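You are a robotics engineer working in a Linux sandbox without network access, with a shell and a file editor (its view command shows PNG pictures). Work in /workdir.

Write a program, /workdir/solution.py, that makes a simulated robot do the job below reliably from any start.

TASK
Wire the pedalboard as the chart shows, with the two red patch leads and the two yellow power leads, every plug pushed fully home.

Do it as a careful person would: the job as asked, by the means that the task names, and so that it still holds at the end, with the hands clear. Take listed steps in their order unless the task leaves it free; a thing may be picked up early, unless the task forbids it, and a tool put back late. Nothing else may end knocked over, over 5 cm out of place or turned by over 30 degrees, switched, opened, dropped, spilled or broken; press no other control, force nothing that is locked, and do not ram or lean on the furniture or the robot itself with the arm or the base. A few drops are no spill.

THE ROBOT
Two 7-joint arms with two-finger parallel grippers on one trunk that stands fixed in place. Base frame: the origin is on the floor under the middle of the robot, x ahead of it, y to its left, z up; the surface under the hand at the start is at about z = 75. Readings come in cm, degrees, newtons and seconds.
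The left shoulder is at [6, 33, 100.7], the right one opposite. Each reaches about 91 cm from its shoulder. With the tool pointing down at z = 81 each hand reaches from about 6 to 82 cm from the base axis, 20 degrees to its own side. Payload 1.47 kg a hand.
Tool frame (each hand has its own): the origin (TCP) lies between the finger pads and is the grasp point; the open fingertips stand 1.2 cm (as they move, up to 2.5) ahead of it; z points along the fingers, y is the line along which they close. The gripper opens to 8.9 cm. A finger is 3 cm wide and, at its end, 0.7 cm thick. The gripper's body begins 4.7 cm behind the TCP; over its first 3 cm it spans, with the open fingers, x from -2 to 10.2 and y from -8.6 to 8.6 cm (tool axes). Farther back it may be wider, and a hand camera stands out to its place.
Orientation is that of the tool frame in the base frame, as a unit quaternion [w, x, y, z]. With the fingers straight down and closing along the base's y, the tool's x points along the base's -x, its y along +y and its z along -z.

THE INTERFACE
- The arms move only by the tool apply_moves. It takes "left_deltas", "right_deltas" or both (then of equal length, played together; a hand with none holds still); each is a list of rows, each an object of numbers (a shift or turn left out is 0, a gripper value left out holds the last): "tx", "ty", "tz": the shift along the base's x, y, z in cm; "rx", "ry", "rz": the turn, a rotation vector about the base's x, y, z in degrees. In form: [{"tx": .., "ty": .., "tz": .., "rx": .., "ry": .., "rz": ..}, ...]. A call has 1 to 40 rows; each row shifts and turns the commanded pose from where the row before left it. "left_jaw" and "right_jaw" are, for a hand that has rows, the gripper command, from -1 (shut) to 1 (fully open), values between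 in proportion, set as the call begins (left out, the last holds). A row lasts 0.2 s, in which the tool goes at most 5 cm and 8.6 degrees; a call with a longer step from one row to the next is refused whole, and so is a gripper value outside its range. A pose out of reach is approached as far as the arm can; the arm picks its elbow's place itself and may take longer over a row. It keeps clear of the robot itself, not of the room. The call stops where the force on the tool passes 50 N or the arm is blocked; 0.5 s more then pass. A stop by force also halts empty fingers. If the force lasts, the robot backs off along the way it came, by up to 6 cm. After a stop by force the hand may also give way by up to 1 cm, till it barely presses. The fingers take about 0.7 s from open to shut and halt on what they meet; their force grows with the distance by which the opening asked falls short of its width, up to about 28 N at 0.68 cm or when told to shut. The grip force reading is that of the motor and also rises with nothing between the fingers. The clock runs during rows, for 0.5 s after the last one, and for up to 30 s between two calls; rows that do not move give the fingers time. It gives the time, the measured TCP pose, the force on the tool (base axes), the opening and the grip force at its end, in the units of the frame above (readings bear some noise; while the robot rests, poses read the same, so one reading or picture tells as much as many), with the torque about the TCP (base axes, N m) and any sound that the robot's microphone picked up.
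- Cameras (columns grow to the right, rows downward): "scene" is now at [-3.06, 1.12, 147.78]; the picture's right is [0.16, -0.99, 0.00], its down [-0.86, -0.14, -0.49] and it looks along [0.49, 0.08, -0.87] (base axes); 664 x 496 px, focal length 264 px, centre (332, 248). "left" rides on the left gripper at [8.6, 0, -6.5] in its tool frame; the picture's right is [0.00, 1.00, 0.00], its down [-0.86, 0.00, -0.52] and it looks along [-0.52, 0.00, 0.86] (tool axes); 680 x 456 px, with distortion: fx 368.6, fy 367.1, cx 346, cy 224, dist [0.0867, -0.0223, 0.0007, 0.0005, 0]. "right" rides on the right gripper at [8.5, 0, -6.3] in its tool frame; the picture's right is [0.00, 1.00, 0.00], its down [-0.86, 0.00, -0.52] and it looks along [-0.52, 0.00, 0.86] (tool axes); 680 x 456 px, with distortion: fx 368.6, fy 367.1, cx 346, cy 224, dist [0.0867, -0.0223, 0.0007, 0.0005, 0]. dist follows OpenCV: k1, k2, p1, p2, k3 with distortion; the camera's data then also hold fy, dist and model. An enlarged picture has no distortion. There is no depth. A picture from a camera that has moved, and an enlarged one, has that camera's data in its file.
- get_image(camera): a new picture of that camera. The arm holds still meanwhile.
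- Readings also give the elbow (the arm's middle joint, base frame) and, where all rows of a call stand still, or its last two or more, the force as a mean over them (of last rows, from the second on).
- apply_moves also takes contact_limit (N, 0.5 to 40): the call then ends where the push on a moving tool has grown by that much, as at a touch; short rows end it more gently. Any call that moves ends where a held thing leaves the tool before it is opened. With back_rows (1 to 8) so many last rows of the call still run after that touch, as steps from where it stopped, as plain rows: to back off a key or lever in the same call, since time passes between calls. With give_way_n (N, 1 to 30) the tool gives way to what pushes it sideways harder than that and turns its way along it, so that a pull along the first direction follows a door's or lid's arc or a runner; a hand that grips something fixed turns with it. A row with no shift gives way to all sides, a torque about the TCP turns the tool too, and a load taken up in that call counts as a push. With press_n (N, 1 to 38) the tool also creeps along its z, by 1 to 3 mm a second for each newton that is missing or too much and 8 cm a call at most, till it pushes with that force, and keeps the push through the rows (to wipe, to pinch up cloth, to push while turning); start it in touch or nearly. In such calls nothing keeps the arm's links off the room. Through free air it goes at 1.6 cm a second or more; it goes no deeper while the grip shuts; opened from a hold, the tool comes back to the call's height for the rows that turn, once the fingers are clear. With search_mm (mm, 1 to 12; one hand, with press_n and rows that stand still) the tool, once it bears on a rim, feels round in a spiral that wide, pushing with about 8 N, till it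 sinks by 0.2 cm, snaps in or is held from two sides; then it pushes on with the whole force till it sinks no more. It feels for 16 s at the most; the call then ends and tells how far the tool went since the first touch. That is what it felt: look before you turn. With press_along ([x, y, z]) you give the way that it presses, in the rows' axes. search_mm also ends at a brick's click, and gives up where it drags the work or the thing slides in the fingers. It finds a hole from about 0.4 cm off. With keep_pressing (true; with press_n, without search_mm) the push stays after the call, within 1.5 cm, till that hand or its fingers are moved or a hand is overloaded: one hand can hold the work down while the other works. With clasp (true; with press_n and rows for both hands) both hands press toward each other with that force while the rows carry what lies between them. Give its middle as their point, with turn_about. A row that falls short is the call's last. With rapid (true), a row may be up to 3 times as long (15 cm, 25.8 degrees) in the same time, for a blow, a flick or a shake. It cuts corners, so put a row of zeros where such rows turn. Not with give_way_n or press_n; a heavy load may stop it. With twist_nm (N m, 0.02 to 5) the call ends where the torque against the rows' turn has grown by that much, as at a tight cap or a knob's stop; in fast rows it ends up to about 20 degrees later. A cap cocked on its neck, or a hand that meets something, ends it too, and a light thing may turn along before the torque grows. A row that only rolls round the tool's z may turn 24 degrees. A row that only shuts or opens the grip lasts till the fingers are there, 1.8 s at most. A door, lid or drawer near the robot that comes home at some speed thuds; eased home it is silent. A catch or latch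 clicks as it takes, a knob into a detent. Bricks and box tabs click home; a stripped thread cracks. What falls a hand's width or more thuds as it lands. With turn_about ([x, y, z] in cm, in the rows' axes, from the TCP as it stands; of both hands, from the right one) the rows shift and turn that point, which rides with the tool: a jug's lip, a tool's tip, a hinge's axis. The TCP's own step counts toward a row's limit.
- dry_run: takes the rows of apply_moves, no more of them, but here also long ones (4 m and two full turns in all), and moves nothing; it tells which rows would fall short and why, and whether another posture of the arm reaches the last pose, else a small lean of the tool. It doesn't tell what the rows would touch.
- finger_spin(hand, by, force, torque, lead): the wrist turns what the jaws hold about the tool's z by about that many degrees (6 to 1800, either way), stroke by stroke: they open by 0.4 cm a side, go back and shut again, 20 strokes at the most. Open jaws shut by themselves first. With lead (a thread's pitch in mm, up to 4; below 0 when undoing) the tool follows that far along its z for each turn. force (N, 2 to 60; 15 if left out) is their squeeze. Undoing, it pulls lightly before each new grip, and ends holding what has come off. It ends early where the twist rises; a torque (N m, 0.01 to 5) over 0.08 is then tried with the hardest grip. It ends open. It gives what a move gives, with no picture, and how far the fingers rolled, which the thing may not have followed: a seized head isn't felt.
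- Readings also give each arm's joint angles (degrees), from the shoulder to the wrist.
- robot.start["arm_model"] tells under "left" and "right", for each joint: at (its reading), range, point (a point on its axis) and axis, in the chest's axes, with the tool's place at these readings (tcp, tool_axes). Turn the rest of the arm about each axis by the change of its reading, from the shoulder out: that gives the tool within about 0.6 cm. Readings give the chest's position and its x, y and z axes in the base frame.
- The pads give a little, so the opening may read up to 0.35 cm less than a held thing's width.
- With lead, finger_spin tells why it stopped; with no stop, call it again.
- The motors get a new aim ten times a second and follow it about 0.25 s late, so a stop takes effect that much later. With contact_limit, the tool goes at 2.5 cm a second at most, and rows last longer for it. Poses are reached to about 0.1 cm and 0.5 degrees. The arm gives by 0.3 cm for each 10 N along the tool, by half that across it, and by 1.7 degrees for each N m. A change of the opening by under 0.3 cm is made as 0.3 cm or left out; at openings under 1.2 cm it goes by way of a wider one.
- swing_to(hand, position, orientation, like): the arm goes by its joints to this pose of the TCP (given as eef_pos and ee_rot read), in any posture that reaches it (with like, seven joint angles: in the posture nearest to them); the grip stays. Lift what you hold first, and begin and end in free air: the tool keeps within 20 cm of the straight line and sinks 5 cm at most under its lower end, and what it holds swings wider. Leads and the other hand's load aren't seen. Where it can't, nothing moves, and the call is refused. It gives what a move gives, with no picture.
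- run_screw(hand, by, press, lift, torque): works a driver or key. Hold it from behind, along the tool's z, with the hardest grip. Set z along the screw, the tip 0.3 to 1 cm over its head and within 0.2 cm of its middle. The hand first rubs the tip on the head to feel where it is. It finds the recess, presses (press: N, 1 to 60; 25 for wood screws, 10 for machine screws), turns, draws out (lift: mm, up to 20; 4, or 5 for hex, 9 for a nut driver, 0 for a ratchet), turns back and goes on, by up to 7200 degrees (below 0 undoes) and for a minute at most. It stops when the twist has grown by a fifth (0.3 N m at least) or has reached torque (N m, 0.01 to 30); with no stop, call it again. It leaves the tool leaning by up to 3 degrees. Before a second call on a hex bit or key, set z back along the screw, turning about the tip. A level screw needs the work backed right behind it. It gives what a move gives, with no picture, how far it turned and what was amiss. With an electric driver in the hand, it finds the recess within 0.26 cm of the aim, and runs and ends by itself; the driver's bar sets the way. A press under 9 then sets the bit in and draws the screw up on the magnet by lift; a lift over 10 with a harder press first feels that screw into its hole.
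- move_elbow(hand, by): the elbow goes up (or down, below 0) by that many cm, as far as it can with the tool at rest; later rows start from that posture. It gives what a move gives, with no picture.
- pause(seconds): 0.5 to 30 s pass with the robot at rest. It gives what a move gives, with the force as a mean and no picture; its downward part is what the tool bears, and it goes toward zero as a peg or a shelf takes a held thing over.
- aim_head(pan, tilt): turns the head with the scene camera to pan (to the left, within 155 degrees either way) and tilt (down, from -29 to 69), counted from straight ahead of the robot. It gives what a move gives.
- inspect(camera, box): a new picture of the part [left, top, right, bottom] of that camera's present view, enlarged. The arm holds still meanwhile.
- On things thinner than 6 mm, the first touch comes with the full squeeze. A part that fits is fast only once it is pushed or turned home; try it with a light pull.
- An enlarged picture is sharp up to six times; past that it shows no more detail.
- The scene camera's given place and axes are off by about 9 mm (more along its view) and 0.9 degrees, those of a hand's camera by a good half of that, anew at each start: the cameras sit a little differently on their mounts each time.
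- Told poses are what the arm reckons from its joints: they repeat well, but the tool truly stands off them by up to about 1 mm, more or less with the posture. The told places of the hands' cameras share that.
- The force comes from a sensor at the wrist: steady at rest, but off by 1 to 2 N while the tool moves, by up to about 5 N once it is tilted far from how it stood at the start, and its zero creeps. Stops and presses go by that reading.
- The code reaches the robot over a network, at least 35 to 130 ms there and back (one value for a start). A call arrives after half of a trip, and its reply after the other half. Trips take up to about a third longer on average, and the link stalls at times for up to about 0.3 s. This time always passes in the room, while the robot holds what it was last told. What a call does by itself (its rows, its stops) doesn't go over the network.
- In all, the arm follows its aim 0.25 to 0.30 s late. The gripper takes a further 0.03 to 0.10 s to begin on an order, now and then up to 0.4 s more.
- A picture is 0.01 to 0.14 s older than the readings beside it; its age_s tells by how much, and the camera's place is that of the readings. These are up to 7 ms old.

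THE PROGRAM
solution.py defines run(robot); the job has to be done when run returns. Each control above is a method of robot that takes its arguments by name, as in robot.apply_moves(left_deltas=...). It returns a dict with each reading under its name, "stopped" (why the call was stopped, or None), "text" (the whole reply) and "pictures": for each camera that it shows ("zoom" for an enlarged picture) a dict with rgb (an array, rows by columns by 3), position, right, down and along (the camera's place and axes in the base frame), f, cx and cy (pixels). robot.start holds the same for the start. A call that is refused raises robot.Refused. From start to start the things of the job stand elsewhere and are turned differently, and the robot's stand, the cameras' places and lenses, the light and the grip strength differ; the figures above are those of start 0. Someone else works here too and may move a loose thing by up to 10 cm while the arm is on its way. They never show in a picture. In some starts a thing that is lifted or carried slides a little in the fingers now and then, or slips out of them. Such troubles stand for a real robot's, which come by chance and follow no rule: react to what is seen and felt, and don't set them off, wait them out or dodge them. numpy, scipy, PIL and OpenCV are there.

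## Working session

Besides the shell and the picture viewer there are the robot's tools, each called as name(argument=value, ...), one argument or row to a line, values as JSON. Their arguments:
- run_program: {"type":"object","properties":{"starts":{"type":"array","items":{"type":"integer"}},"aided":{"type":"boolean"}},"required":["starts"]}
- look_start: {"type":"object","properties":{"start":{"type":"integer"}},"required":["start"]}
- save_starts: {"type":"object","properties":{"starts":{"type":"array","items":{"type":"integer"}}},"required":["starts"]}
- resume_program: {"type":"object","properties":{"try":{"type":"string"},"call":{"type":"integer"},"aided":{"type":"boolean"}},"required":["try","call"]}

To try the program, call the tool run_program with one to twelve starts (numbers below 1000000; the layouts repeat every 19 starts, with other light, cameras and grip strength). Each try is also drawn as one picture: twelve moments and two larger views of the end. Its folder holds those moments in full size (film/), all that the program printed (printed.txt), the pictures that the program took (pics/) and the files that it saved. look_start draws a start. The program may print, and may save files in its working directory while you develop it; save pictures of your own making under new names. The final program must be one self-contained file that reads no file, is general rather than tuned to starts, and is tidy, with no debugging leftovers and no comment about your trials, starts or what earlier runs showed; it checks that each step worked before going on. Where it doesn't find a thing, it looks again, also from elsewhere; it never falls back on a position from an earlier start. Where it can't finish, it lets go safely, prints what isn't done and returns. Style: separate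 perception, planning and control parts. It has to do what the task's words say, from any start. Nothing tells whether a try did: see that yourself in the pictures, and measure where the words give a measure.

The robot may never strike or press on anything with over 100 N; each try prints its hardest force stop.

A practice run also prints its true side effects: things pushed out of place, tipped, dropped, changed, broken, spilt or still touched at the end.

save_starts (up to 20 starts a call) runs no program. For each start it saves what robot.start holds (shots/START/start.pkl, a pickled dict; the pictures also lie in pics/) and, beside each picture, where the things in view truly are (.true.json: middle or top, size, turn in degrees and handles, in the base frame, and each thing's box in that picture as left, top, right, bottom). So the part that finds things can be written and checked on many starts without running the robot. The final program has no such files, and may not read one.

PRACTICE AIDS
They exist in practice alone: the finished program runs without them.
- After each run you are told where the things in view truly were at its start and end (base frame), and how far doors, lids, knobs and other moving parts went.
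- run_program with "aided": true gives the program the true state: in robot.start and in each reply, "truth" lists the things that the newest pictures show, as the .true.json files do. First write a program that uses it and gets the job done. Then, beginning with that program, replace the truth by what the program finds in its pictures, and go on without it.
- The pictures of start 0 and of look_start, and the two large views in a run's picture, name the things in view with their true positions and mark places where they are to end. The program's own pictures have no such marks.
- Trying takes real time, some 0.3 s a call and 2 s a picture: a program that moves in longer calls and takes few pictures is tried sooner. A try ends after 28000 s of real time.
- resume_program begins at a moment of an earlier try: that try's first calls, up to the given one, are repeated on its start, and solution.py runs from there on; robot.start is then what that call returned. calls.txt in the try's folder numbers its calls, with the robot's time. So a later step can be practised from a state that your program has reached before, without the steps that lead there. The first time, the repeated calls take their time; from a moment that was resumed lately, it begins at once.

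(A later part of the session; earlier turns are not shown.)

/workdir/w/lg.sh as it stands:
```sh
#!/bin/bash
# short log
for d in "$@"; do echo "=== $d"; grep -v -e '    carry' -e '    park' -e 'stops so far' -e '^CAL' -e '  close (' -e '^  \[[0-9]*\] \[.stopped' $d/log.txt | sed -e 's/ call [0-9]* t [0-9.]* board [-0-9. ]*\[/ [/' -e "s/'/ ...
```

```bash
cd /workdir && sed -n 312,402p src/f_control.py; cat w/lgs.sh; ls runs | tail -14
```

```text
        plug = self.eyes.hanging_plug(hand, place)
        arms.move(hand, catching_pose(hand, plug.neck, 6.0))
        arms.settle(hand, catching_pose(hand, plug.neck))
        self.shut_on(hand, plug)

    def take_far_end(self, hand, place):
        """Catch the lead that hangs from the other hand; then both hold it side by side."""
        arms, aside = self.arms, catching_pose(hand, place + [0.0, 12.0 * SIDE[hand], 10.0], 10.0)
        self.held[hand] = None
        arms.move(hand, replace(aside, tilt=-30.0))
        for _ in range(3):
            if self.holds(OTHER[hand]) and not self.holds(hand):
                with suppress(*arms.troubles):
                    self.catch(hand, place)
        if self.holds(hand):
            arms.carry({each: [spread_pose(each, arms.pose(each), place)] for each in HANDS})

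    def depth(self, hand, socket):
        """How far the tip of the held plug is inside a socket."""
        board, plug = self.eyes.board, self.arms.pose(hand).place(self.held[hand])
        return (plug.tip - board.socket(socket)) @ board.inward

    def push_home(self, hand, socket):
        """Feed a plug in, giving way to side loads; False where it doesn't get in."""
        arms, plug, inward = self.arms, self.held[hand], self.eyes.board.inward
        deepest = min(plug.kind.shaft + 0.5, abs(plug.tip[0]) - FINGER_HALF_WIDTH - 0.05)
        self.snapped.discard(socket)
        arms.play({hand: [arms.row()] * 2})
        zero, searched = arms.force(hand), False
        for _ in range(50):
            load, depth = arms.force(hand) - zero, self.depth(hand, socket)
            push = -load @ inward
            if "snap" in arms.reading["text"]:
                self.snapped.add(socket)
            if socket in self.snapped or push > 24 or depth > deepest:
                break
            if push > 7 and depth < 0.3:
                if searched:
                    break
                searched = True
                arms.search(hand, inward)
                continue
            feed = 0.15 if push > 12 or (push > 3 and depth < 0.4) else 0.3
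            arms.nudge(hand, feed * inward + 0.04 * (load + push * inward))
        arms.nudge(hand, 0.04 * (arms.force(hand) - zero))
        return socket in self.snapped or (depth > 0.6 * plug.kind.shaft and push < 24)

    def unplug(self, hand, socket):
        """Draw a plug out of its socket, giving up where the board follows it."""
        arms, inward = self.arms, self.eyes.board.inward
        zero = arms.force(hand)
        self.snapped.discard(socket)
        for _ in range(30):
            load, depth = arms.force(hand) - zero, self.depth(hand, socket)
            pull = load @ inward
            if depth < -0.5:
                break
            if pull > 28 or (pull > 9 and depth < SOCKETS[socket][1].shaft - 1.2):
                arms.nudge(hand, 0.06 * load)
                raise Trouble(f"the plug doesn't come out of {socket}")
            arms.nudge(hand, -0.3 * inward + 0.04 * (load - pull * inward))
        arms.carry({hand: [arms.pose(hand).shifted(-(STAND_OFF + depth) * inward)]})

    def bring(self, hand, socket):
        """Carry a plug to its socket; the other hand keeps up if it holds the lead too."""
        arms, board = self.arms, self.eyes.board
        goals = {hand: aimed_pose(board, hand, self.held[hand], socket)}
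        if self.holds(OTHER[hand]):
            goals[OTHER[hand]] = watching_pose(board, OTHER[hand], socket)
        arms.carry({each: way_between(board, arms.pose(each), goal)
                    for each, goal in goals.items()})

    def plug_in(self, hand, socket):
        """From before a socket: see how the plug lies in the fingers, aim it and push it home."""
        arms, eyes = self.arms, self.eyes
        if OTHER[hand] not in self.held:
            with suppress(Trouble):
                arms.move(OTHER[hand], watching_pose(eyes.board, OTHER[hand], socket))
        for _ in range(3):
            plug = self.held[hand] = eyes.held_plug(hand, self.held[hand], socket)
            free_length = abs(plug.tip[0]) - FINGER_HALF_WIDTH
            if abs(plug.axis[2]) > 0.4 or free_length < 0.7 * plug.kind.shaft:
                raise Trouble("the plug has slid too far in the fingers")
            arms.settle(hand, aimed_pose(eyes.board, hand, plug, socket, 0.6), contact_limit=6)
            if self.push_home(hand, socket):
                return
            arms.move(hand, aimed_pose(eyes.board, hand, plug, socket), speed=4.0)
        raise Trouble(f"the plug doesn't go into {socket}")

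    def let_go(self, hand):
        """Open the fingers, draw them up gently, out of the cables, and park the hand."""
#!/bin/bash
# very short log: no good held/push lines
W=${W:-200} w/lg.sh "$@" | grep -v -e '^  push .* True True' -e '^  held [0-9]* s 0\.[5-9]' -e '^  swing' -e '^  caught True' -e '^  hang .*err .-\?0.[01][0-9]* \+-\?0.[01][0-9]* \+-\?0.[012]' -e '^  hang .*err . 0.[01][0-9]* \+-\?0.[01][0-9]* \+-\?0.[012]' -e '^  held [0-9]* s 0\.4'
031_start36
031_start37
032_start229
032_start230
032_start231
032_start232
032_start233
032_start235
032_start236
032_start237
032_start238
032_start240
032_start241
032_start244
```

```bash
cd /workdir && W=170 w/lgs.sh runs/032_start231 runs/032_start232 runs/032_start233 runs/032_start235 2>&1 | head -150
```

```text
=== runs/032_start231
SURVEY 1 [r:(9.2,14.8,-104)-(3.3,13.6,-100), r:(11.9,-17.4,72)-(6.3,-19.2,73), y:(20.7,2.4,-78)-(14.9,4.0,-78), y:(10.6,2.6,73)-(4.9,0.8,73)]
  TROUBLE 43 stopped in row 11 (left hand): TOUCH
SURVEY 2 [r:(9.2,14.8,-104)-(3.3,13.6,-100), r:(11.9,-17.4,72)-(6.3,-19.2,73), y:(20.7,2.4,-78)-(14.9,4.0,-78), y:(10.6,2.6,73)-(4.9,0.8,73)]
STEP r (9.2,14.8,-104) left -103/2.8 -> chorus IN  @(12.0,29.0)  c0.4
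SURVEY 3 [r:chorus IN-(11.9,22.8,71), r:(11.9,-17.4,72)-(6.3,-19.2,73), y:(20.8,2.4,-77)-(14.9,4.0,-78), y:(10.6,2.6,73)-(4.9,0.8,73)]
STEP r (11.9,22.8,71) left 71/2.8 -> fuzz OUT    c0.7
SURVEY 4 [R1 r:(11.9,-17.4,72)-(6.3,-19.2,73), y:(20.8,2.4,-77)-(14.9,4.0,-78), y:(10.6,2.6,73)-(4.9,0.8,73)]
STEP y (10.6,2.6,73) left -105/2.4 -> TOW (11.2,6.1)    c15.1
SURVEY 5 [R1 r:(6.3,-19.2,73)-(12.0,-17.3,73), y:(20.8,2.4,-77)-(14.9,4.0,-78), y:(4.8,0.8,74)-(11.3,5.5,75)]
STEP r (12.0,-17.3,73) right 74/2.8 -> delay IN  @(12.0,-21.4)  c4.9
SURVEY 6 [R1 r:delay IN-(12.5,-14.8,-71), y:(20.8,2.4,-77)-(14.9,4.0,-78), y:(11.3,5.5,76)-(4.8,0.8,74)]
STEP r (12.5,-14.8,-71) left -70/2.8 -> chorus OUT    c4.2
SURVEY 7 [R1 R2 y:(20.8,2.4,-77)-(17.2,3.6,-88), y:(11.3,5.5,75)-(5.0,0.2,70)]
STEP y pinch(15.0,-13.4) left -4/1.4 -> TOW (18.3,-25.0)    c12.5
SURVEY 8 [R1 R2 y:(20.8,2.4,-77)-(17.2,3.6,-88), y:(11.0,-11.0,54)-(6.4,-15.2,-1)]
STEP y (11.0,-11.0,54) right 54/2.4 -> delay DC+supply 12V HANG w233 @(19.3,-17.5)  c0.6
SURVEY 9 [R1 R2 Y1, y:(20.8,2.4,-77)-(17.2,3.6,-88)]
STEP y (17.2,3.6,-88) left -88/2.4 -> chorus DC+supply 9V HANG w-198 @(19.1,-9.5)  c0.2
SURVEY 10 [R1 R2 Y2, Y1]
END real 1061 s
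=== runs/032_start232
SURVEY 1 [r:(4.4,-11.3,96)-(10.3,-12.0,97), r:(12.4,14.9,-83)-(6.3,15.7,-84), y:(15.4,6.8,-82)-(21.3,5.7,-82), y:(11.1,3.8,91)-(5.1,3.7,89)]
  TROUBLE 42 stopped in row 10 (right hand): TOUCH
SURVEY 2 [r:(4.4,-11.3,96)-(10.3,-12.0,97), r:(12.4,14.9,-83)-(6.4,15.7,-84), y:(15.4,6.8,-82)-(21.3,5.7,-82), y:(11.1,3.8,91)-(5.1,3.7,89)]
STEP r (12.4,14.9,-83) left -87/2.8 -> chorus IN  @(12.0,29.0)  c0.5
SURVEY 3 [r:chorus IN-(12.4,22.0,71), r:(4.3,-11.3,96)-(10.3,-12.0,97), y:(15.4,6.8,-82)-(21.3,5.7,-82), y:(11.0,3.8,91)-(5.1,3.7,89)]
STEP r (12.4,22.0,71) left 68/2.8 -> fuzz OUT    c0.6
SURVEY 4 [R1 r:(4.3,-11.3,96)-(10.3,-12.0,97), y:(15.4,6.8,-82)-(21.3,5.7,-82), y:(11.1,3.8,91)-(5.1,3.7,89)]
STEP y (11.1,3.8,91) left -92/2.4 -> TOW (9.7,5.9)    c12.8
SURVEY 5 [R1 r:(10.3,-12.0,98)-(4.3,-11.3,96), y:(15.4,6.8,-82)-(21.3,5.7,-82), y:(5.0,3.7,91)-(9.3,5.0,89)]
STEP r (10.3,-12.0,98)^ right 95/2.8 -> delay IN  @(12.0,-21.4)  c5.6
SURVEY 6 [R1 r:delay IN-(12.4,-14.4,-70), y:(15.4,6.8,-82)-(21.3,5.7,-82), y:(9.3,5.0,88)-(5.0,3.7,91)]
STEP r (12.4,-14.4,-70) right -74/2.5 -> chorus OUT    c2.9
SURVEY 7 [R1 R2 y:(15.4,6.8,-82)-(21.3,5.7,-82), y:(5.0,3.7,90)-(9.3,5.0,89)]
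STEP y pinch(11.2,-8.6) left -98/1.4 -> TOW (16.6,-19.3)    c12.9
  TROUBLE 247 stopped in row 4 (left hand): TOUCH
SURVEY 8 [R1 R2 y:(15.4,6.8,-82)-(21.3,5.7,-82), y:(17.4,-1.9,143)-(4.4,-2.4,33)]
STEP y (17.4,-1.9,143) right 140/2.4 -> delay DC+supply 12V HANGLOW w291 @(18.7,-4.0)  c2.0
SURVEY 9 [R1 R2 Y1, y:(15.4,6.8,-82)-(21.3,5.7,-82)]
STEP y (15.4,6.8,-82) left -86/2.4 -> chorus DC+supply 9V HANG w-185 @(19.3,4.0)  c0.0
SURVEY 10 [R1 R2 Y2, Y1]
END real 1117 s
=== runs/032_start233
SURVEY 1 [r:(12.7,14.3,-84)-(6.7,15.3,-83), r:(10.8,-10.7,70)-(5.3,-13.0,68), y:(21.4,-6.2,114)-(16.0,-3.5,115), y:(23.5,10.9,-86)-(17.6,11.4,-87)]
  TROUBLE 42 stopped in row 11 (left hand): TOUCH
SURVEY 2 [r:(12.7,14.3,-84)-(6.7,15.3,-83), r:(10.8,-10.7,70)-(5.3,-13.0,68), y:(21.4,-6.2,114)-(16.0,-3.5,115), y:(17.6,11.4,-87)-(23.5,10.9,-86)]
STEP r (12.7,14.3,-84) left -84/2.8 -> fuzz OUT  @(12.0,33.8)  c2.9
SURVEY 3 [r:fuzz OUT-(12.3,26.7,69), r:(10.8,-10.8,70)-(5.3,-13.0,68), y:(21.4,-6.2,114)-(16.0,-3.5,115), y:(23.5,10.9,-86)-(17.6,11.4,-87)]
STEP r (12.3,26.7,69) left 68/2.8 -> chorus IN    c1.2
SURVEY 4 [R1 r:(10.8,-10.8,70)-(5.3,-13.0,68), y:(21.4,-6.2,114)-(16.0,-3.6,115), y:(23.5,10.9,-86)-(17.6,11.4,-87)]
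STEP r (10.8,-10.8,70)^ right 70/2.8 -> delay IN  @(12.0,-21.4)  c15.5
SURVEY 5 [R1 r:delay IN-(12.5,-15.1,-73), y:(21.4,-6.2,114)-(16.0,-3.6,115), y:(23.5,10.9,-86)-(17.6,11.4,-87)]
STEP r (12.5,-15.1,-73)^ right -74/2.8 -> chorus OUT    c3.4
SURVEY 6 [R1 R2 y:(21.4,-6.2,114)-(16.0,-3.6,116), y:(23.5,10.9,-86)-(17.6,11.4,-87)]
STEP y (16.0,-3.6,116) right 115/2.4 -> delay DC+supply 12V HANG w183 @(19.1,4.1)  c0.0
SURVEY 7 [R1 R2 Y1, y:(23.5,10.9,-85)-(17.6,11.5,-87)]
STEP y (17.6,11.5,-87) left -88/2.4 -> chorus DC+supply 9V HANG w-183 @(19.2,12.1)  c0.0
  hang 4 [ 0.4  -0.   -0.43] err [ 0.07 -0.1   0.  ] true [ 0.33  0.1  -0.43] 2 0.2s
SURVEY 8 [R1 R2 Y2, Y1]
END real 1034 s
=== runs/032_start235
SURVEY 1 [r:(10.3,-11.6,104)-(4.4,-10.4,104), r:(6.4,12.0,-100)-(12.4,12.9,-99), y:(22.0,4.0,-98)-(16.0,3.3,-98), y:(15.8,-11.3,76)-(21.6,-9.7,75)]
  TROUBLE 44 stopped in row 12 (left hand): TOUCH
SURVEY 2 [r:(10.3,-11.6,104)-(4.4,-10.4,104), r:(12.4,12.9,-99)-(6.4,12.0,-99), y:(22.0,4.0,-98)-(16.0,3.3,-97), y:(15.8,-11.3,76)-(21.7,-9.7,75)]
STEP r (6.4,12.0,-99) left -104/2.8 -> fuzz OUT  @(12.0,-4.2)  c2.6
SURVEY 3 [r:fuzz OUT-(12.4,2.1,-73), r:(10.3,-11.6,104)-(4.4,-10.4,104), y:(16.0,3.3,-99)-(22.0,4.0,-98), y:(15.9,-11.3,75)-(21.7,-9.7,75)]
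STEP r (12.4,2.1,-73) left -77/2.8 -> chorus IN    c0.7
SURVEY 4 [R1 r:(10.3,-11.7,104)-(4.4,-10.4,104), y:(16.1,3.2,-99)-(22.1,3.9,-98), y:(15.9,-11.4,75)-(21.7,-9.8,76)]
STEP r (10.3,-11.7,104) right 100/2.8 -> delay IN  @(12.0,-21.4)  c10.2
SURVEY 5 [R1 r:delay IN-(11.9,-14.8,-70), y:(16.1,3.2,-99)-(22.1,3.9,-98), y:(21.7,-9.8,76)-(15.9,-11.3,74)]
STEP r (11.9,-14.8,-70) left -75/2.8 -> chorus OUT    c1.2
SURVEY 6 [R1 R2 y:(16.1,3.2,-99)-(22.1,3.9,-98), y:(15.9,-11.4,75)-(21.7,-9.8,76)]
STEP y (15.9,-11.4,75) right 71/2.4 -> delay DC+supply 12V HANG w186 @(17.8,-15.4)  c0.0
SURVEY 7 [R1 R2 Y1, y:(16.1,3.2,-99)-(22.1,3.9,-98)]
STEP y (16.1,3.2,-99) left -103/2.1 -> chorus DC+supply 9V HANG w-191 @(18.4,-7.4)  c1.3
  hang 3 [ 0.06 -0.05 -0.12] err [-0.   -0.15 -0.03] true [ 0.06  0.1  -0.09] 2 0.3s
  [331] [the right tool went since the first touch: [0.55, -0.15, 0.07], stopped in row 2 (right hand): it sank and bears again, or is held from two sides
SURVEY 8 [R1 R2 Y2, Y1]
END real 990 s
```

```bash
cd /workdir && W=170 w/lgs.sh runs/032_start236 runs/032_start238 runs/032_start240 runs/032_start241 runs/032_start244 2>&1 | head -150
```

```text
=== runs/032_start236
SURVEY 1 [r:(5.2,-19.8,91)-(11.1,-19.7,91), r:(9.4,16.9,-98)-(3.4,16.1,-97), y:(20.7,-6.7,88)-(14.7,-7.1,89), y:(21.0,13.2,-115)-(15.5,10.7,-116)]
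  TROUBLE 41 stopped in row 10 (left hand): TOUCH
SURVEY 2 [r:(5.2,-19.8,91)-(11.2,-19.7,91), r:(9.4,16.9,-98)-(3.4,16.2,-97), y:(21.0,13.2,-115)-(15.5,10.7,-116), y:(20.7,-6.7,88)-(14.7,-7.1,89)]
STEP r (9.4,16.9,-98) left -97/2.5 -> chorus IN  @(12.0,29.0)  c8.0
SURVEY 3 [r:chorus IN-(12.3,24.2,65), r:(5.2,-19.8,91)-(11.2,-19.7,91), y:(21.0,13.2,-115)-(15.5,10.7,-115), y:(20.7,-6.7,88)-(14.7,-7.0,89)]
STEP r (12.3,24.2,65)^ left 66/2.8 -> fuzz OUT    c3.0
SURVEY 4 [R1 r:(5.2,-19.8,91)-(11.2,-19.7,91), y:(20.7,-6.7,87)-(14.7,-7.0,89), y:(15.5,10.7,-116)-(21.0,13.2,-115)]
STEP r (11.2,-19.7,91) right 93/2.8 -> chorus OUT  @(12.0,-16.6)  c11.4
SURVEY 5 [R1 r:chorus OUT-(12.4,-10.0,-71), y:(21.0,13.2,-115)-(15.5,10.7,-116), y:(20.7,-6.7,88)-(16.3,-6.8,97)]
STEP r (12.4,-10.0,-71) left -70/2.8 -> delay IN    c0.6
SURVEY 6 [R1 R2 y:(21.0,13.2,-115)-(15.5,10.7,-116), y:(20.7,-6.7,87)-(16.3,-6.8,97)]
STEP y (16.3,-6.8,97) right 99/2.4 -> delay DC+supply 12V HANG w192 @(19.3,-13.1)  c0.0
SURVEY 7 [R1 R2 Y1, y:(21.0,13.2,-115)-(15.5,10.7,-116)]
STEP y (21.0,13.2,-115) right -114/2.4 -> chorus DC+supply 9V HANG w180 @(19.3,-13.1)  c3.9
SURVEY 8 [R1 R2 Y2, Y1]
END real 1006 s
=== runs/032_start238
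SURVEY 1 [r:(6.6,-11.4,92)-(12.6,-11.5,93), r:(11.7,15.6,-93)-(5.6,15.6,-91), y:(14.1,4.3,-119)-(8.7,1.7,-119), y:(21.7,-6.3,90)-(15.7,-6.5,91)]
  TROUBLE 42 stopped in row 11 (left hand): TOUCH
SURVEY 2 [r:(6.6,-11.4,92)-(12.6,-11.5,93), r:(11.7,15.6,-93)-(5.6,15.6,-91), y:(21.7,-6.3,91)-(15.7,-6.5,91), y:(14.1,4.3,-119)-(8.7,1.7,-118)]
STEP r (11.7,15.6,-93)^ left -89/2.8 -> chorus IN  @(12.0,29.0)  c2.5
SURVEY 3 [r:chorus IN-(12.2,22.9,73), r:(6.6,-11.4,92)-(12.6,-11.5,93), y:(14.1,4.4,-118)-(8.7,1.7,-118), y:(21.7,-6.3,90)-(15.7,-6.5,91)]
STEP r (12.2,22.9,73) left 77/2.8 -> fuzz OUT    c0.7
SURVEY 4 [R1 r:(6.6,-11.4,92)-(12.6,-11.5,93), y:(21.7,-6.3,90)-(15.7,-6.5,90), y:(8.7,1.7,-118)-(14.1,4.4,-119)]
STEP y (14.1,4.4,-119) left -115/2.4 -> TOW (19.3,7.2)    c5.7
SURVEY 5 [R1 r:(6.6,-11.4,92)-(12.6,-11.5,93), y:(21.7,-6.3,90)-(15.7,-6.5,91), y:(8.7,1.7,-118)-(18.9,7.6,-128)]
STEP r (12.6,-11.5,93) right 96/2.5 -> chorus OUT  @(12.0,-16.6)  c11.8
SURVEY 6 [R1 r:chorus OUT-(12.0,-9.7,-70), y:(18.9,7.6,-128)-(8.7,1.7,-118), y:(21.7,-6.3,90)-(15.7,-6.5,91)]
STEP r (12.0,-9.7,-70) left -66/2.8 -> delay IN    c3.6
SURVEY 7 [R1 R2 y:(18.9,7.6,-129)-(8.7,1.7,-118), y:(21.7,-6.3,89)-(15.7,-6.5,91)]
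STEP y (15.7,-6.5,91) right 94/2.4 -> delay DC+supply 12V HANG w187 @(20.0,-15.8)  c0.9
  hang 1 [0.03 0.26 0.09] err [ 0.07 -0.04  0.  ] true [-0.05  0.3   0.09] 1 0.3s
  hang 2 [0.03 0.25 0.09] err [ 0.08 -0.05  0.  ] true [-0.05  0.3   0.09] 1 0.3s
SURVEY 8 [R1 R2 Y1, y:(18.9,7.6,-128)-(8.7,1.7,-117)]
STEP y (18.9,7.6,-128) left -124/2.4 -> chorus DC+supply 9V HANGLOW w163 @(19.5,-7.9)  c5.1
SURVEY 9 [R1 R2 Y2, Y1]
END real 975 s
=== runs/032_start240
SURVEY 1 [r:(3.5,-8.5,81)-(9.8,-7.6,85), r:(9.5,14.6,-89)-(3.5,14.8,-86), y:(16.9,18.0,-62)-(11.8,21.1,-61), y:(14.1,3.7,89)-(8.2,3.2,89)]
  TROUBLE 41 stopped in row 11 (right hand): TOUCH
SURVEY 2 [r:(3.6,-8.5,81)-(9.8,-7.6,85), r:(9.5,14.6,-89)-(3.4,14.8,-86), y:(16.9,17.9,-62)-(11.8,21.0,-61), y:(14.1,3.7,89)-(8.2,3.2,89)]
STEP y (14.1,3.7,89) left -88/2.4 -> TOW (18.1,4.3)    c10.0
SURVEY 3 [r:(3.6,-8.5,81)-(9.8,-7.6,86), r:(9.4,14.6,-89)-(3.5,14.8,-87), y:(8.2,3.2,88)-(17.6,3.5,100), y:(16.9,17.9,-62)-(11.8,21.1,-61)]
STEP r (9.8,-7.6,86)^ right 87/2.8 -> chorus OUT  @(12.0,-16.6)  c7.1
SURVEY 4 [r:chorus OUT-(11.8,-13.2,-74), r:(3.4,14.8,-86)-(9.5,14.6,-89), y:(17.6,3.5,99)-(8.1,3.3,89), y:(16.9,18.0,-62)-(11.8,21.1,-61)]
STEP r (11.8,-13.2,-74)^ left -73/2.8 -> delay IN    c2.8
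  close None
  TROUBLE 112 the plug isnt where it was seen
SURVEY 5 [r:chorus OUT-(11.8,-13.2,-74), r:(9.4,14.6,-89)-(3.4,14.8,-87), y:(17.6,3.5,100)-(8.2,3.2,88), y:(16.9,17.9,-62)-(11.8,21.1,-60)]
STEP r (11.8,-13.2,-74)^ right -73/2.8 -> delay IN    c6.7
  close None
  held 2 s 0.30 dtip [ 0.96 -0.62] pitch -7.5 off [2. 3.] w 1.33 truth-prior [-3.24 -0.   -0.14] tilt 90 yaw 0
  push delay IN True False n 16 peak 1.8 end(u,v,h) [-3.53 -0.    0.01]
SURVEY 6 [r:chorus OUT-(5.3,-4.1,-9), r:(9.5,14.6,-90)-(3.5,14.8,-86), y:(17.5,3.5,100)-(8.1,3.2,88), y:(16.9,18.0,-62)-(11.8,21.1,-61)]
STEP r (5.3,-4.1,-9) right 171/2.8 -> delay IN    c5.7
SURVEY 7 [R2 r:(3.4,14.8,-86)-(9.5,14.6,-89), y:(17.5,3.5,100)-(8.1,3.2,89), y:(16.9,18.0,-62)-(11.8,21.1,-59)]
STEP y (17.5,3.5,100) left 102/2.4 -> delay DC+supply 12V HANGLOW w-162 @(19.1,-4.6)  c6.5
  hang 2 [ 0.91  0.09 -0.19] err [ 0.05 -0.21 -0.1 ] true [ 0.87  0.3  -0.09] 3 0.3s
SURVEY 8 [R2 r:(9.5,14.6,-89)-(3.4,14.8,-86), Y1, y:(16.9,18.0,-62)-(11.8,21.1,-60)]
STEP r (9.5,14.6,-89) left -88/2.8 -> fuzz OUT  @(12.0,33.8)  c10.8
SURVEY 9 [r:fuzz OUT-(12.6,27.0,69), R2 Y1, y:(17.0,17.8,-68)-(11.8,21.1,-63)]
STEP r (12.6,27.0,69) left 70/2.8 -> chorus IN    c2.2
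SURVEY 10 [R1 R2 Y1, y:(16.9,17.9,-62)-(11.8,21.1,-63)]
STEP y (11.8,21.1,-63) left -62/2.4 -> chorus DC+supply 9V HANG w-196 @(19.1,-4.6)  c0.0
SURVEY 11 [R1 R2 Y2, Y1]
END real 1100 s
=== runs/032_start241
SURVEY 1 [r:(12.0,-8.6,71)-(6.2,-10.5,71), r:(11.3,17.8,-67)-(5.8,20.2,-66), y:(21.9,17.1,-81)-(16.0,18.2,-82), y:(13.9,2.5,106)-(8.0,3.8,105)]
  TROUBLE 45 stopped in row 11 (right hand): TOUCH
SURVEY 2 [r:(12.0,-8.6,71)-(6.2,-10.5,71), r:(11.3,17.8,-67)-(5.8,20.2,-66), y:(21.9,17.1,-81)-(16.0,18.2,-82), y:(13.9,2.5,106)-(8.0,3.8,105)]
STEP r (11.3,17.8,-67) left -66/2.8 -> chorus IN  @(12.0,29.0)  c8.6
SURVEY 3 [r:chorus IN-(12.3,22.5,76), r:(12.0,-8.6,71)-(6.2,-10.5,71), y:(21.9,17.1,-81)-(16.0,18.2,-81), y:(13.9,2.5,106)-(8.0,3.9,105)]
STEP r (12.3,22.5,76) left 77/2.8 -> fuzz OUT    c0.8
SURVEY 4 [R1 r:(12.0,-8.6,71)-(6.2,-10.4,71), y:(21.9,17.1,-81)-(16.0,18.2,-82), y:(13.9,2.5,106)-(8.0,3.9,105)]
STEP y (13.9,2.5,106) right 107/2.4 -> TOW (20.0,3.3)    c10.6
SURVEY 5 [R1 r:(11.9,-8.6,72)-(6.2,-10.5,71), y:(21.9,17.1,-81)-(16.0,18.2,-82), y:(19.3,2.7,120)-(8.0,3.9,105)]
STEP r (11.9,-8.6,72)^ right 73/2.8 -> delay IN  @(12.0,-21.4)  c5.7
SURVEY 6 [R1 r:delay IN-(12.1,-15.4,-73), y:(19.3,2.7,120)-(8.0,3.9,105), y:(21.9,17.1,-81)-(16.0,18.3,-82)]
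STEP r (12.1,-15.4,-73) right -71/2.8 -> chorus OUT    c1.3
SURVEY 7 [R1 R2 y:(19.2,2.7,122)-(8.0,3.8,104), y:(21.9,17.1,-81)-(16.0,18.3,-81)]
  dry: right hand would fall short: row 12, 13 (row 12: the arm is stretched; short by 1.2 cm and 18.0 degrees; another posture of the arm reaches the last pose)
STEP y (19.2,2.7,122) left 124/2.4 -> delay DC+supply 12V HANGLOW w-148 @(18.6,14.6)  c6.4
  hang 1 [-1.82 -0.64  0.85] err [-0.76  0.16  0.14] true [-1.07 -0.8   0.71] 21 0.3s
  hang 2 [-1.82 -0.64  0.85] err [-0.75  0.16  0.14] true [-1.07 -0.8   0.71] 21 0.2s
  [270] [the left tool went since the first touch: [0.69, 0.0, 0.02], heard: snap, stopped in row 2 (left hand): it sank and bears again, or is held from two sides
  held 6 s 0.39 dtip [0.24 1.04] pitch 17.0 off [  7. -14.] w 0.97 truth-prior [-0.08  0.05  0.02] tilt 107 yaw 28
  push supply 12V True False n 12 peak 13.7 end(u,v,h) [-1.55 -0.12  0.03]
  TROUBLE 297 stopped in row 1 (right hand): TOUCH
  TROUBLE 299 stopped in row 1 (right hand): TOUCH
SURVEY 8 [R1 R2 Y1, y:(22.1,17.6,-83)-(16.1,18.7,-82)]
STEP y (16.1,18.7,-82) left -80/2.4 -> chorus DC+supply 9V HANG w-194 @(18.3,15.0)  c0.5
SURVEY 9 [R1 R2 Y2, Y1]
END real 1055 s
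=== runs/032_start244
SURVEY 1 [r:(10.7,7.9,-86)-(4.8,8.5,-85), r:(4.9,-13.0,107)-(10.6,-14.7,104), y:(23.6,14.7,-92)-(17.6,14.8,-92), y:(17.2,-4.1,87)-(11.3,-4.7,87)]
  TROUBLE 42 stopped in row 10 (left hand): TOUCH
SURVEY 2 [r:(10.7,7.9,-86)-(4.8,8.5,-84), r:(4.9,-13.0,107)-(10.6,-14.7,104), y:(23.6,14.7,-92)-(17.6,14.8,-92), y:(17.2,-4.1,87)-(11.3,-4.7,87)]
STEP r (10.7,7.9,-86) left -89/2.8 -> fuzz OUT  @(12.0,33.8)  c5.7
SURVEY 3 [r:fuzz OUT-(12.4,27.2,71), r:(4.9,-13.0,107)-(10.6,-14.7,104), y:(23.6,14.7,-92)-(17.6,14.8,-92), y:(11.3,-4.7,88)-(17.2,-4.1,87)]
STEP r (12.4,27.2,71) left 69/2.8 -> chorus IN    c1.2
SURVEY 4 [R1 r:(4.9,-13.0,106)-(10.6,-14.7,104), y:(23.6,14.7,-92)-(17.6,14.8,-92), y:(11.3,-4.7,87)-(17.3,-4.1,87)]
STEP y (17.3,-4.1,87) left -94/2.4 -> TOW (19.2,-3.1)    c7.3
SURVEY 5 [R1 r:(4.9,-13.0,106)-(10.6,-14.7,104), y:(23.6,14.7,-92)-(17.6,14.8,-92), y:(11.3,-4.7,88)-(19.2,-4.0,93)]
STEP r (10.6,-14.7,104)^ right 102/2.8 -> chorus OUT  @(12.0,-16.6)  c9.1
SURVEY 6 [R1 r:chorus OUT-(12.5,-10.8,-59), y:(23.6,14.7,-92)-(17.6,14.8,-92), y:(19.2,-4.0,93)-(11.3,-4.7,87)]
STEP r (12.5,-10.8,-59)^ right -61/2.8 -> delay IN    c2.7
SURVEY 7 [R1 R2 y:(23.6,14.7,-92)-(17.6,14.8,-92), y:(19.2,-4.0,93)-(11.4,-4.7,84)]
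STEP y (19.2,-4.0,93) left 91/2.4 -> delay DC+supply 12V HANGLOW w-157 @(19.5,12.4)  c3.7
  hang 1 [ 0.06 -0.26  0.06] err [-0.26  0.04  0.14] true [ 0.32 -0.3  -0.08] 8 0.2s
  hang 2 [ 0.05 -0.26  0.08] err [-0.27  0.04  0.16] true [ 0.32 -0.3  -0.08] 8 0.3s
SURVEY 8 [R1 R2 Y1, y:(23.6,14.7,-92)-(17.6,14.8,-92)]
STEP y (17.6,14.8,-92) left -94/2.4 -> chorus DC+supply 9V HANG w-187 @(19.5,12.4)  c0.0
  hang 3 [ 0.32 -0.01  0.16] err [-0.   -0.01  0.14] true [0.32 0.   0.02] 2 0.3s
  hang 4 [ 0.32 -0.    0.15] err [-0.   -0.    0.13] true [0.32 0.   0.02] 2 0.2s
SURVEY 9 [R1 R2 Y2, Y1]
END real 1019 s
```

```bash
cd /workdir && W=190 w/lg.sh runs/032_start237 2>&1 | head -90; grep -h CAL runs/03[0-2]*/log.txt | awk 'NR%2==0' | cut -c1-200
```

```text
=== runs/032_start237
SURVEY 1 [r:(9.2,15.3,-98)-(3.2,14.7,-96), r:(3.1,-2.2,94)-(9.2,-2.7,95), y:(16.1,-13.6,112)-(10.5,-11.6,111), y:(20.2,15.7,-65)-(14.9,18.6,-65)]
  TROUBLE 43 stopped in row 9 (left hand): TOUCH
SURVEY 2 [r:(9.2,15.3,-98)-(3.2,14.7,-95), r:(3.1,-2.2,94)-(9.2,-2.7,95), y:(16.2,-13.6,112)-(10.5,-11.6,111), y:(20.2,15.7,-65)-(14.9,18.6,-65)]
STEP r (9.2,-2.7,95) right 94/2.8 -> delay IN  @(12.0,-21.4)  c6.1
  held 1 s 0.74 dtip [ 0.5  -0.03] pitch 0.3 off [4. 2.] w 1.37 truth-prior [-0.1   0.01  0.04] tilt 90 yaw -0
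  push delay IN True True n 17 peak 16.5 end(u,v,h) [-2.92  0.   -0.08]
SURVEY 3 [r:delay IN-(12.0,-15.1,-71), r:(9.2,15.3,-98)-(3.2,14.7,-96), y:(16.2,-13.6,112)-(10.5,-11.6,112), y:(20.2,15.7,-65)-(14.9,18.6,-65)]
STEP r (12.0,-15.1,-71) right -72/2.5 -> chorus OUT    c2.4
  held 2 s 0.80 dtip [ 0.47 -0.02] pitch 0.2 off [5. 1.] w 1.37 truth-prior [-0.05  0.    0.07] tilt 90 yaw -0
  push chorus OUT True True n 18 peak 16.7 end(u,v,h) [-3.05  0.01 -0.06]
SURVEY 4 [R2 r:(9.2,15.3,-98)-(3.2,14.7,-96), y:(16.2,-13.6,112)-(10.5,-11.6,112), y:(20.2,15.7,-65)-(14.9,18.6,-65)]
STEP y (10.5,-11.6,112) right 111/2.4 -> delay DC+supply 12V HANG w182 @(19.0,-1.8)  c3.3
  hang 1 [ 0.26 -0.25 -0.29] err [-0.07  0.15 -0.03] true [ 0.33 -0.4  -0.26] 2 0.3s
  hang 2 [ 0.27 -0.24 -0.3 ] err [-0.06  0.16 -0.04] true [ 0.33 -0.4  -0.26] 2 0.3s
  caught True 0.96 [20.6, 22.4, -4.3, 129.0, 92.3, 90.6, 29.0] [52.8, -18.5, -28.7, 88.3, 23.0, 92.3, 118.7]
  held 3 s 0.60 dtip [-0.38 -0.04] pitch -2.6 off [0. 0.] w 0.96 truth-prior [0.22 0.07 0.13] tilt 88 yaw 0
  [164] [the left tool went since the first touch: [1.01, 0.18, 0.08], heard: snap, stopped in row 2 (left hand): it sank and bears again, or is held from two sides
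  push delay DC True True n 5 peak 7.3 end(u,v,h) [-0.73  0.06  0.03]
  held 4 s 0.54 dtip [0.36 0.01] pitch 0.0 off [11.  0.] w 0.96 truth-prior [-0.02  0.04  0.04] tilt 90 yaw 0
  push supply 12V True True n 9 peak 10.6 end(u,v,h) [-0.96 -0.02 -0.02]
SURVEY 5 [R2 r:(9.2,15.3,-98)-(3.2,14.7,-96), Y1, y:(20.2,15.7,-65)-(14.9,18.6,-65)]
STEP y (14.9,18.6,-65) left -66/2.4 -> chorus DC+supply 9V HANG w-183 @(19.1,6.2)  c3.0
  hang 3 [-0.17  0.07 -0.15] err [-0.21 -0.13  0.11] true [ 0.03  0.2  -0.26] 2 0.3s
  hang 4 [-0.18  0.06 -0.14] err [-0.21 -0.14  0.12] true [ 0.03  0.2  -0.26] 2 0.2s
  caught True 0.96 [32.0, 22.4, -16.5, 130.1, 94.5, 94.6, 28.8] [7.7, -15.3, 3.0, 87.5, 36.0, 98.6, 108.7]
  held 5 s 0.55 dtip [-0.26 -0.01] pitch -1.1 off [0. 0.] w 1.01 truth-prior [0.17 0.04 0.08] tilt 90 yaw 0
  [232] [the left tool went since the first touch: [0.54, 0.17, 0.01], heard: snap, stopped in row 2 (left hand): it sank and bears again, or is held from two sides
  push chorus DC True True n 10 peak 7.7 end(u,v,h) [-0.75  0.05 -0.02]
  held 6 s 0.56 dtip [ 0.36 -0.03] pitch -2.6 off [12. -4.] w 0.96 truth-prior [ 0.   -0.01  0.04] tilt 88 yaw -0
  push supply 9V True True n 9 peak 9.9 end(u,v,h) [-1.05  0.04 -0.02]
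SURVEY 6 [R2 r:(9.3,15.3,-98)-(3.3,14.7,-95), Y2, Y1]
STEP r (9.3,15.3,-98) left -99/2.8 -> chorus IN  @(12.0,29.0)  c0.6
  TROUBLE 276 the board isnt where it was seen
  PUTDOWN [left] [1.37]
SURVEY 7 [R2 r:(10.9,12.6,10)-(14.5,20.4,25), Y2, Y1]
STEP r (10.9,12.6,10) left -170/2.8 -> chorus IN  @(12.0,29.0)  c8.7
  TROUBLE 301 the board isnt where it was seen
  PUTDOWN [left] [1.37]
SURVEY 8 [R2 r:(12.2,11.8,5)-(15.5,20.2,27), Y2, Y1]
STEP r (12.2,11.8,5) left -175/2.8 -> chorus IN  @(12.0,29.0)  c5.9
  TROUBLE 327 the board isnt where it was seen
  PUTDOWN [left] [1.37]
SURVEY 9 [R2 r:(12.3,11.7,7)-(15.8,20.0,26), Y2, Y1]
STEP r (12.3,11.7,7) left -173/2.8 -> chorus IN  @(12.0,29.0)  c11.9
  TROUBLE 351 the board isnt where it was seen
  PUTDOWN [left] [1.37]
SURVEY 10 [R2 r:(15.5,20.1,26)-(12.1,11.7,6), Y2, Y1]
STEP r (15.5,20.1,26) left 26/2.8 -> chorus IN  @(12.0,29.0)  c13.1
  TROUBLE 374 the board isnt where it was seen
  PUTDOWN [left] [1.37]
  TROUBLE 375 stopped in row 19 (left hand): TOUCH
SURVEY 11 [R2 r:(12.2,10.9,34)-(13.1,14.7,14), Y2, Y1]
STEP r (12.2,10.9,34) left 34/2.5 -> chorus IN  @(12.0,29.0)  c9.2
  TROUBLE 399 the board isnt where it was seen
  PUTDOWN [left] [1.37]
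SURVEY 12 [R2 r:(11.9,11.7,6)-(15.3,20.0,26), Y2, Y1]
STEP r (15.3,20.0,26) right 25/2.8 -> chorus IN  @(12.0,-9.0)  c16.9
  held 7 s 0.67 dtip [ 0.62 -0.06] pitch 0.0 off [5. 2.] w 1.37 truth-prior [-0.08 -0.02  0.06] tilt 90 yaw -0
  push chorus IN True True n 17 peak 16.1 end(u,v,h) [-3.05 -0.01 -0.09]
SURVEY 13 [r:chorus IN-(11.8,-4.7,-78), R2 Y2, Y1]
STEP r chorus IN right 0/2.4 -> chorus IN  @(12.0,-9.0)  c27.6
  [462] [heard: pop]
  pull 3.05:-7/3 3.04:-9/2 2.75:-10/2 2.47:-9/0 2.19:-10/0 1.56:-3/2 1.03:0/2 0.75:-1/1 0.35:-0/2 0.10:-1/1 -0.30:-1/1 -0.49:-1/1 -0.83:-1/1 -1.53:-1/1
  held 8 s 0.71 dtip [-0.   -0.04] pitch 0.2 off [4. 2.] w 1.32 truth-prior [-0.06 -0.03  0.05] tilt 90 yaw 0
  push chorus IN True True n 18 peak 15.0 end(u,v,h) [-3.06 -0.01 -0.05]
SURVEY 14 [R2 r:chorus IN, Y2, Y1]
HANDVIEW 15 [R2 r:chorus IN, Y2, Y1]
HANDVIEW 16 [r:chorus IN-(11.8,-6.5,-71), R2 Y2, Y1]
STEP r chorus IN right 0/2.4 -> chorus IN  @(12.0,-9.0)  c27.9
  [524] [heard: pop]
  pull 3.09:-6/3 2.98:-9/2 2.78:-9/1 2.47:-9/1 2.17:-9/0 1.58:-3/3 1.08:0/3 0.74:-0/2 0.37:0/0 0.03:-0/0 -0.17:-0/0 -0.49:-0/0 -0.83:-0/0 -1.44:-0/0
  held 9 s 0.67 dtip [-0.06 -0.07] pitch -0.7 off [6. 2.] w 1.32 truth-prior [ 0.02  0.03 -0.01] tilt 89 yaw 0
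  push chorus IN True True n 19 peak 16.7 end(u,v,h) [-3.06 -0.01 -0.06]
SURVEY 17 [r:chorus IN-(11.6,-6.7,-74), R2 Y2, Y1]
STEP r chorus IN right 0/2.4 -> chorus IN  @(12.0,-9.0)  c36.0
  [580] [heard: pop]
  pull 3.04:-6/2 2.89:-9/2 2.63:-9/1 2.34:-9/1 1.72:-3/2 1.37:-3/1 0.92:-0/2 0.64:-1/3 0.33:-0/0 -0.01:-0/0 -0.27:-0/1 -0.59:-0/1 -1.47:-0/0
  held 10 s 0.66 dtip [-0.02 -0.04] pitch -0.4 off [3. 3.] w 1.32 truth-prior [-0.09 -0.02  0.07] tilt 89 yaw -0
  push chorus IN True True n 18 peak 14.8 end(u,v,h) [-3.03  0.   -0.05]
SURVEY 18 [r:chorus IN-(11.9,-5.3,-74), R2 Y2, Y1]
END real 1806 s
CAL table 75.01 [ 0.25  0.1   0.06 -0.3   0.28 -0.09] [-0.15  0.14  0.53  0.24 -0.29 -0.21] [-0.45  0.06 -1.13 -0.08  0.1  -0.28]
CAL table 75.04 [ 0.21 -0.15 -0.22 -0.69 -0.1   0.06] [ 0.11 -0.41  0.39 -0.58  0.31 -0.39] [ 0.21  0.09  0.2  -0.32  0.9   0.16]
CAL table 75.00 [0.47 0.05 0.06 0.32 0.23 0.38] [ 0.22  0.26 -1.16  0.51  0.34 -0.21] [ 0.02  0.11 -2.67 -0.22 -0.4   0.41]
CAL table 75.00 [-0.19  0.04 -0.22 -0.82 -0.29 -0.62] [-0.25 -0.22 -0.82  0.13  0.27 -0.41] [ 0.73  0.05 -1.88 -0.24  0.88 -0.15]
CAL table 74.95 [ 0.24  0.06  0.08 -0.29  0.24 -0.02] [-0.2   0.07  0.54  0.24 -0.21 -0.15] [-0.52  0.07 -1.08 -0.11  0.16 -0.21]
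CAL table 75.00 [ 0.47  0.05  0.02 -0.38 -0.21 -0.36] [-0.09 -0.22  0.48  0.64  0.08  0.11] [-0.12  0.11  0.71 -0.44 -0.54  0.47]
CAL table 75.01 [ 0.54 -0.24  0.48  0.03 -0.51  0.  ] [ 0.44  0.34  0.59 -0.58  0.06  0.05] [ 0.44  0.24  2.3  -0.89 -0.4  -0.26]
CAL table 75.00 [ 0.04  0.16 -1.36  0.11  0.25  0.43] [-0.06 -0.47 -0.14 -0.08  0.    0.48] [ 0.9   0.04 -1.28 -0.35 -0.81  0.82]
CAL table 75.03 [-0.47  0.35 -1.   -0.24  0.05 -0.28] [ 0.07  0.02 -0.11  0.1  -0.22  0.04] [-0.65  0.3  -0.92 -0.85  0.27 -0.62]
CAL table 75.05 [ 0.02 -0.22  0.94  0.2   0.44  0.48] [-0.08  0.12  0.43 -0.4  -0.14  0.44] [ 0.59  0.06 -0.14 -0.25 -0.9  -0.09]
CAL table 74.99 [ 0.04  0.01  0.78 -0.19  0.07 -0.27] [-0.2  -0.09  1.43  0.61  0.08 -0.56] [ 0.83  0.33 -0.81 -0.47 -0.78  0.51]
CAL table 75.06 [-0.22  0.31 -0.06  0.59  0.23 -0.21] [-0.02  0.05 -0.28 -0.14 -0.    0.34] [ 0.55 -0.14 -1.11  0.91  0.38  0.2 ]
CAL table 75.03 [ 0.53  0.23 -0.86 -0.28 -0.4   0.7 ] [-0.06 -0.23 -0.67  0.08  0.03  0.11] [ 0.43  0.18  1.07 -0.75  0.39 -0.34]
CAL table 74.99 [ 0.45  0.59 -0.34  0.26  0.1  -0.24] [-0.11 -0.1   0.55  0.67  0.   -0.12] [-0.17 -0.18 -1.29  0.64 -0.07 -0.14]
CAL table 75.01 [ 0.    0.29 -0.65  0.4   0.1   0.33] [ 0.34 -0.61 -0.68  0.09  0.47 -0.24] [-0.17 -0.18  1.32  0.62 -0.36  0.35]
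CAL table 75.06 [ 0.02 -0.74  0.27 -0.17 -0.59  0.15] [-0.08  0.14 -0.37  0.26  0.22  0.67] [ 0.91  0.01 -1.73  0.24 -0.29 -0.58]
CAL table 75.01 [ 0.36  0.81 -0.46  0.38  0.16 -0.33] [ 0.25 -0.09 -1.24  0.21  0.08  0.75] [ 0.37  0.19 -0.26 -0.6  -0.13  0.17]
CAL table 74.99 [ 0.11  0.41 -0.82  0.15 -0.27  0.23] [-0.49 -0.11 -0.5   0.26  0.38 -0.35] [ 1.08  0.38  0.23 -0.81 -0.32  0.08]
CAL table 74.99 [ 0.29  0.3  -0.81 -0.58  0.38 -0.44] [-0.12  0.05  0.01 -0.43 -0.18  0.14] [-0.36 -0.03  0.32  0.08  0.6   0.44]
CAL table 74.98 [ 0.24  0.22  0.11 -0.   -0.22  0.16] [ 0.2   0.3   0.4   0.08  0.26 -0.36] [-0.02  0.07 -0.41 -0.22 -0.08  0.45]
```

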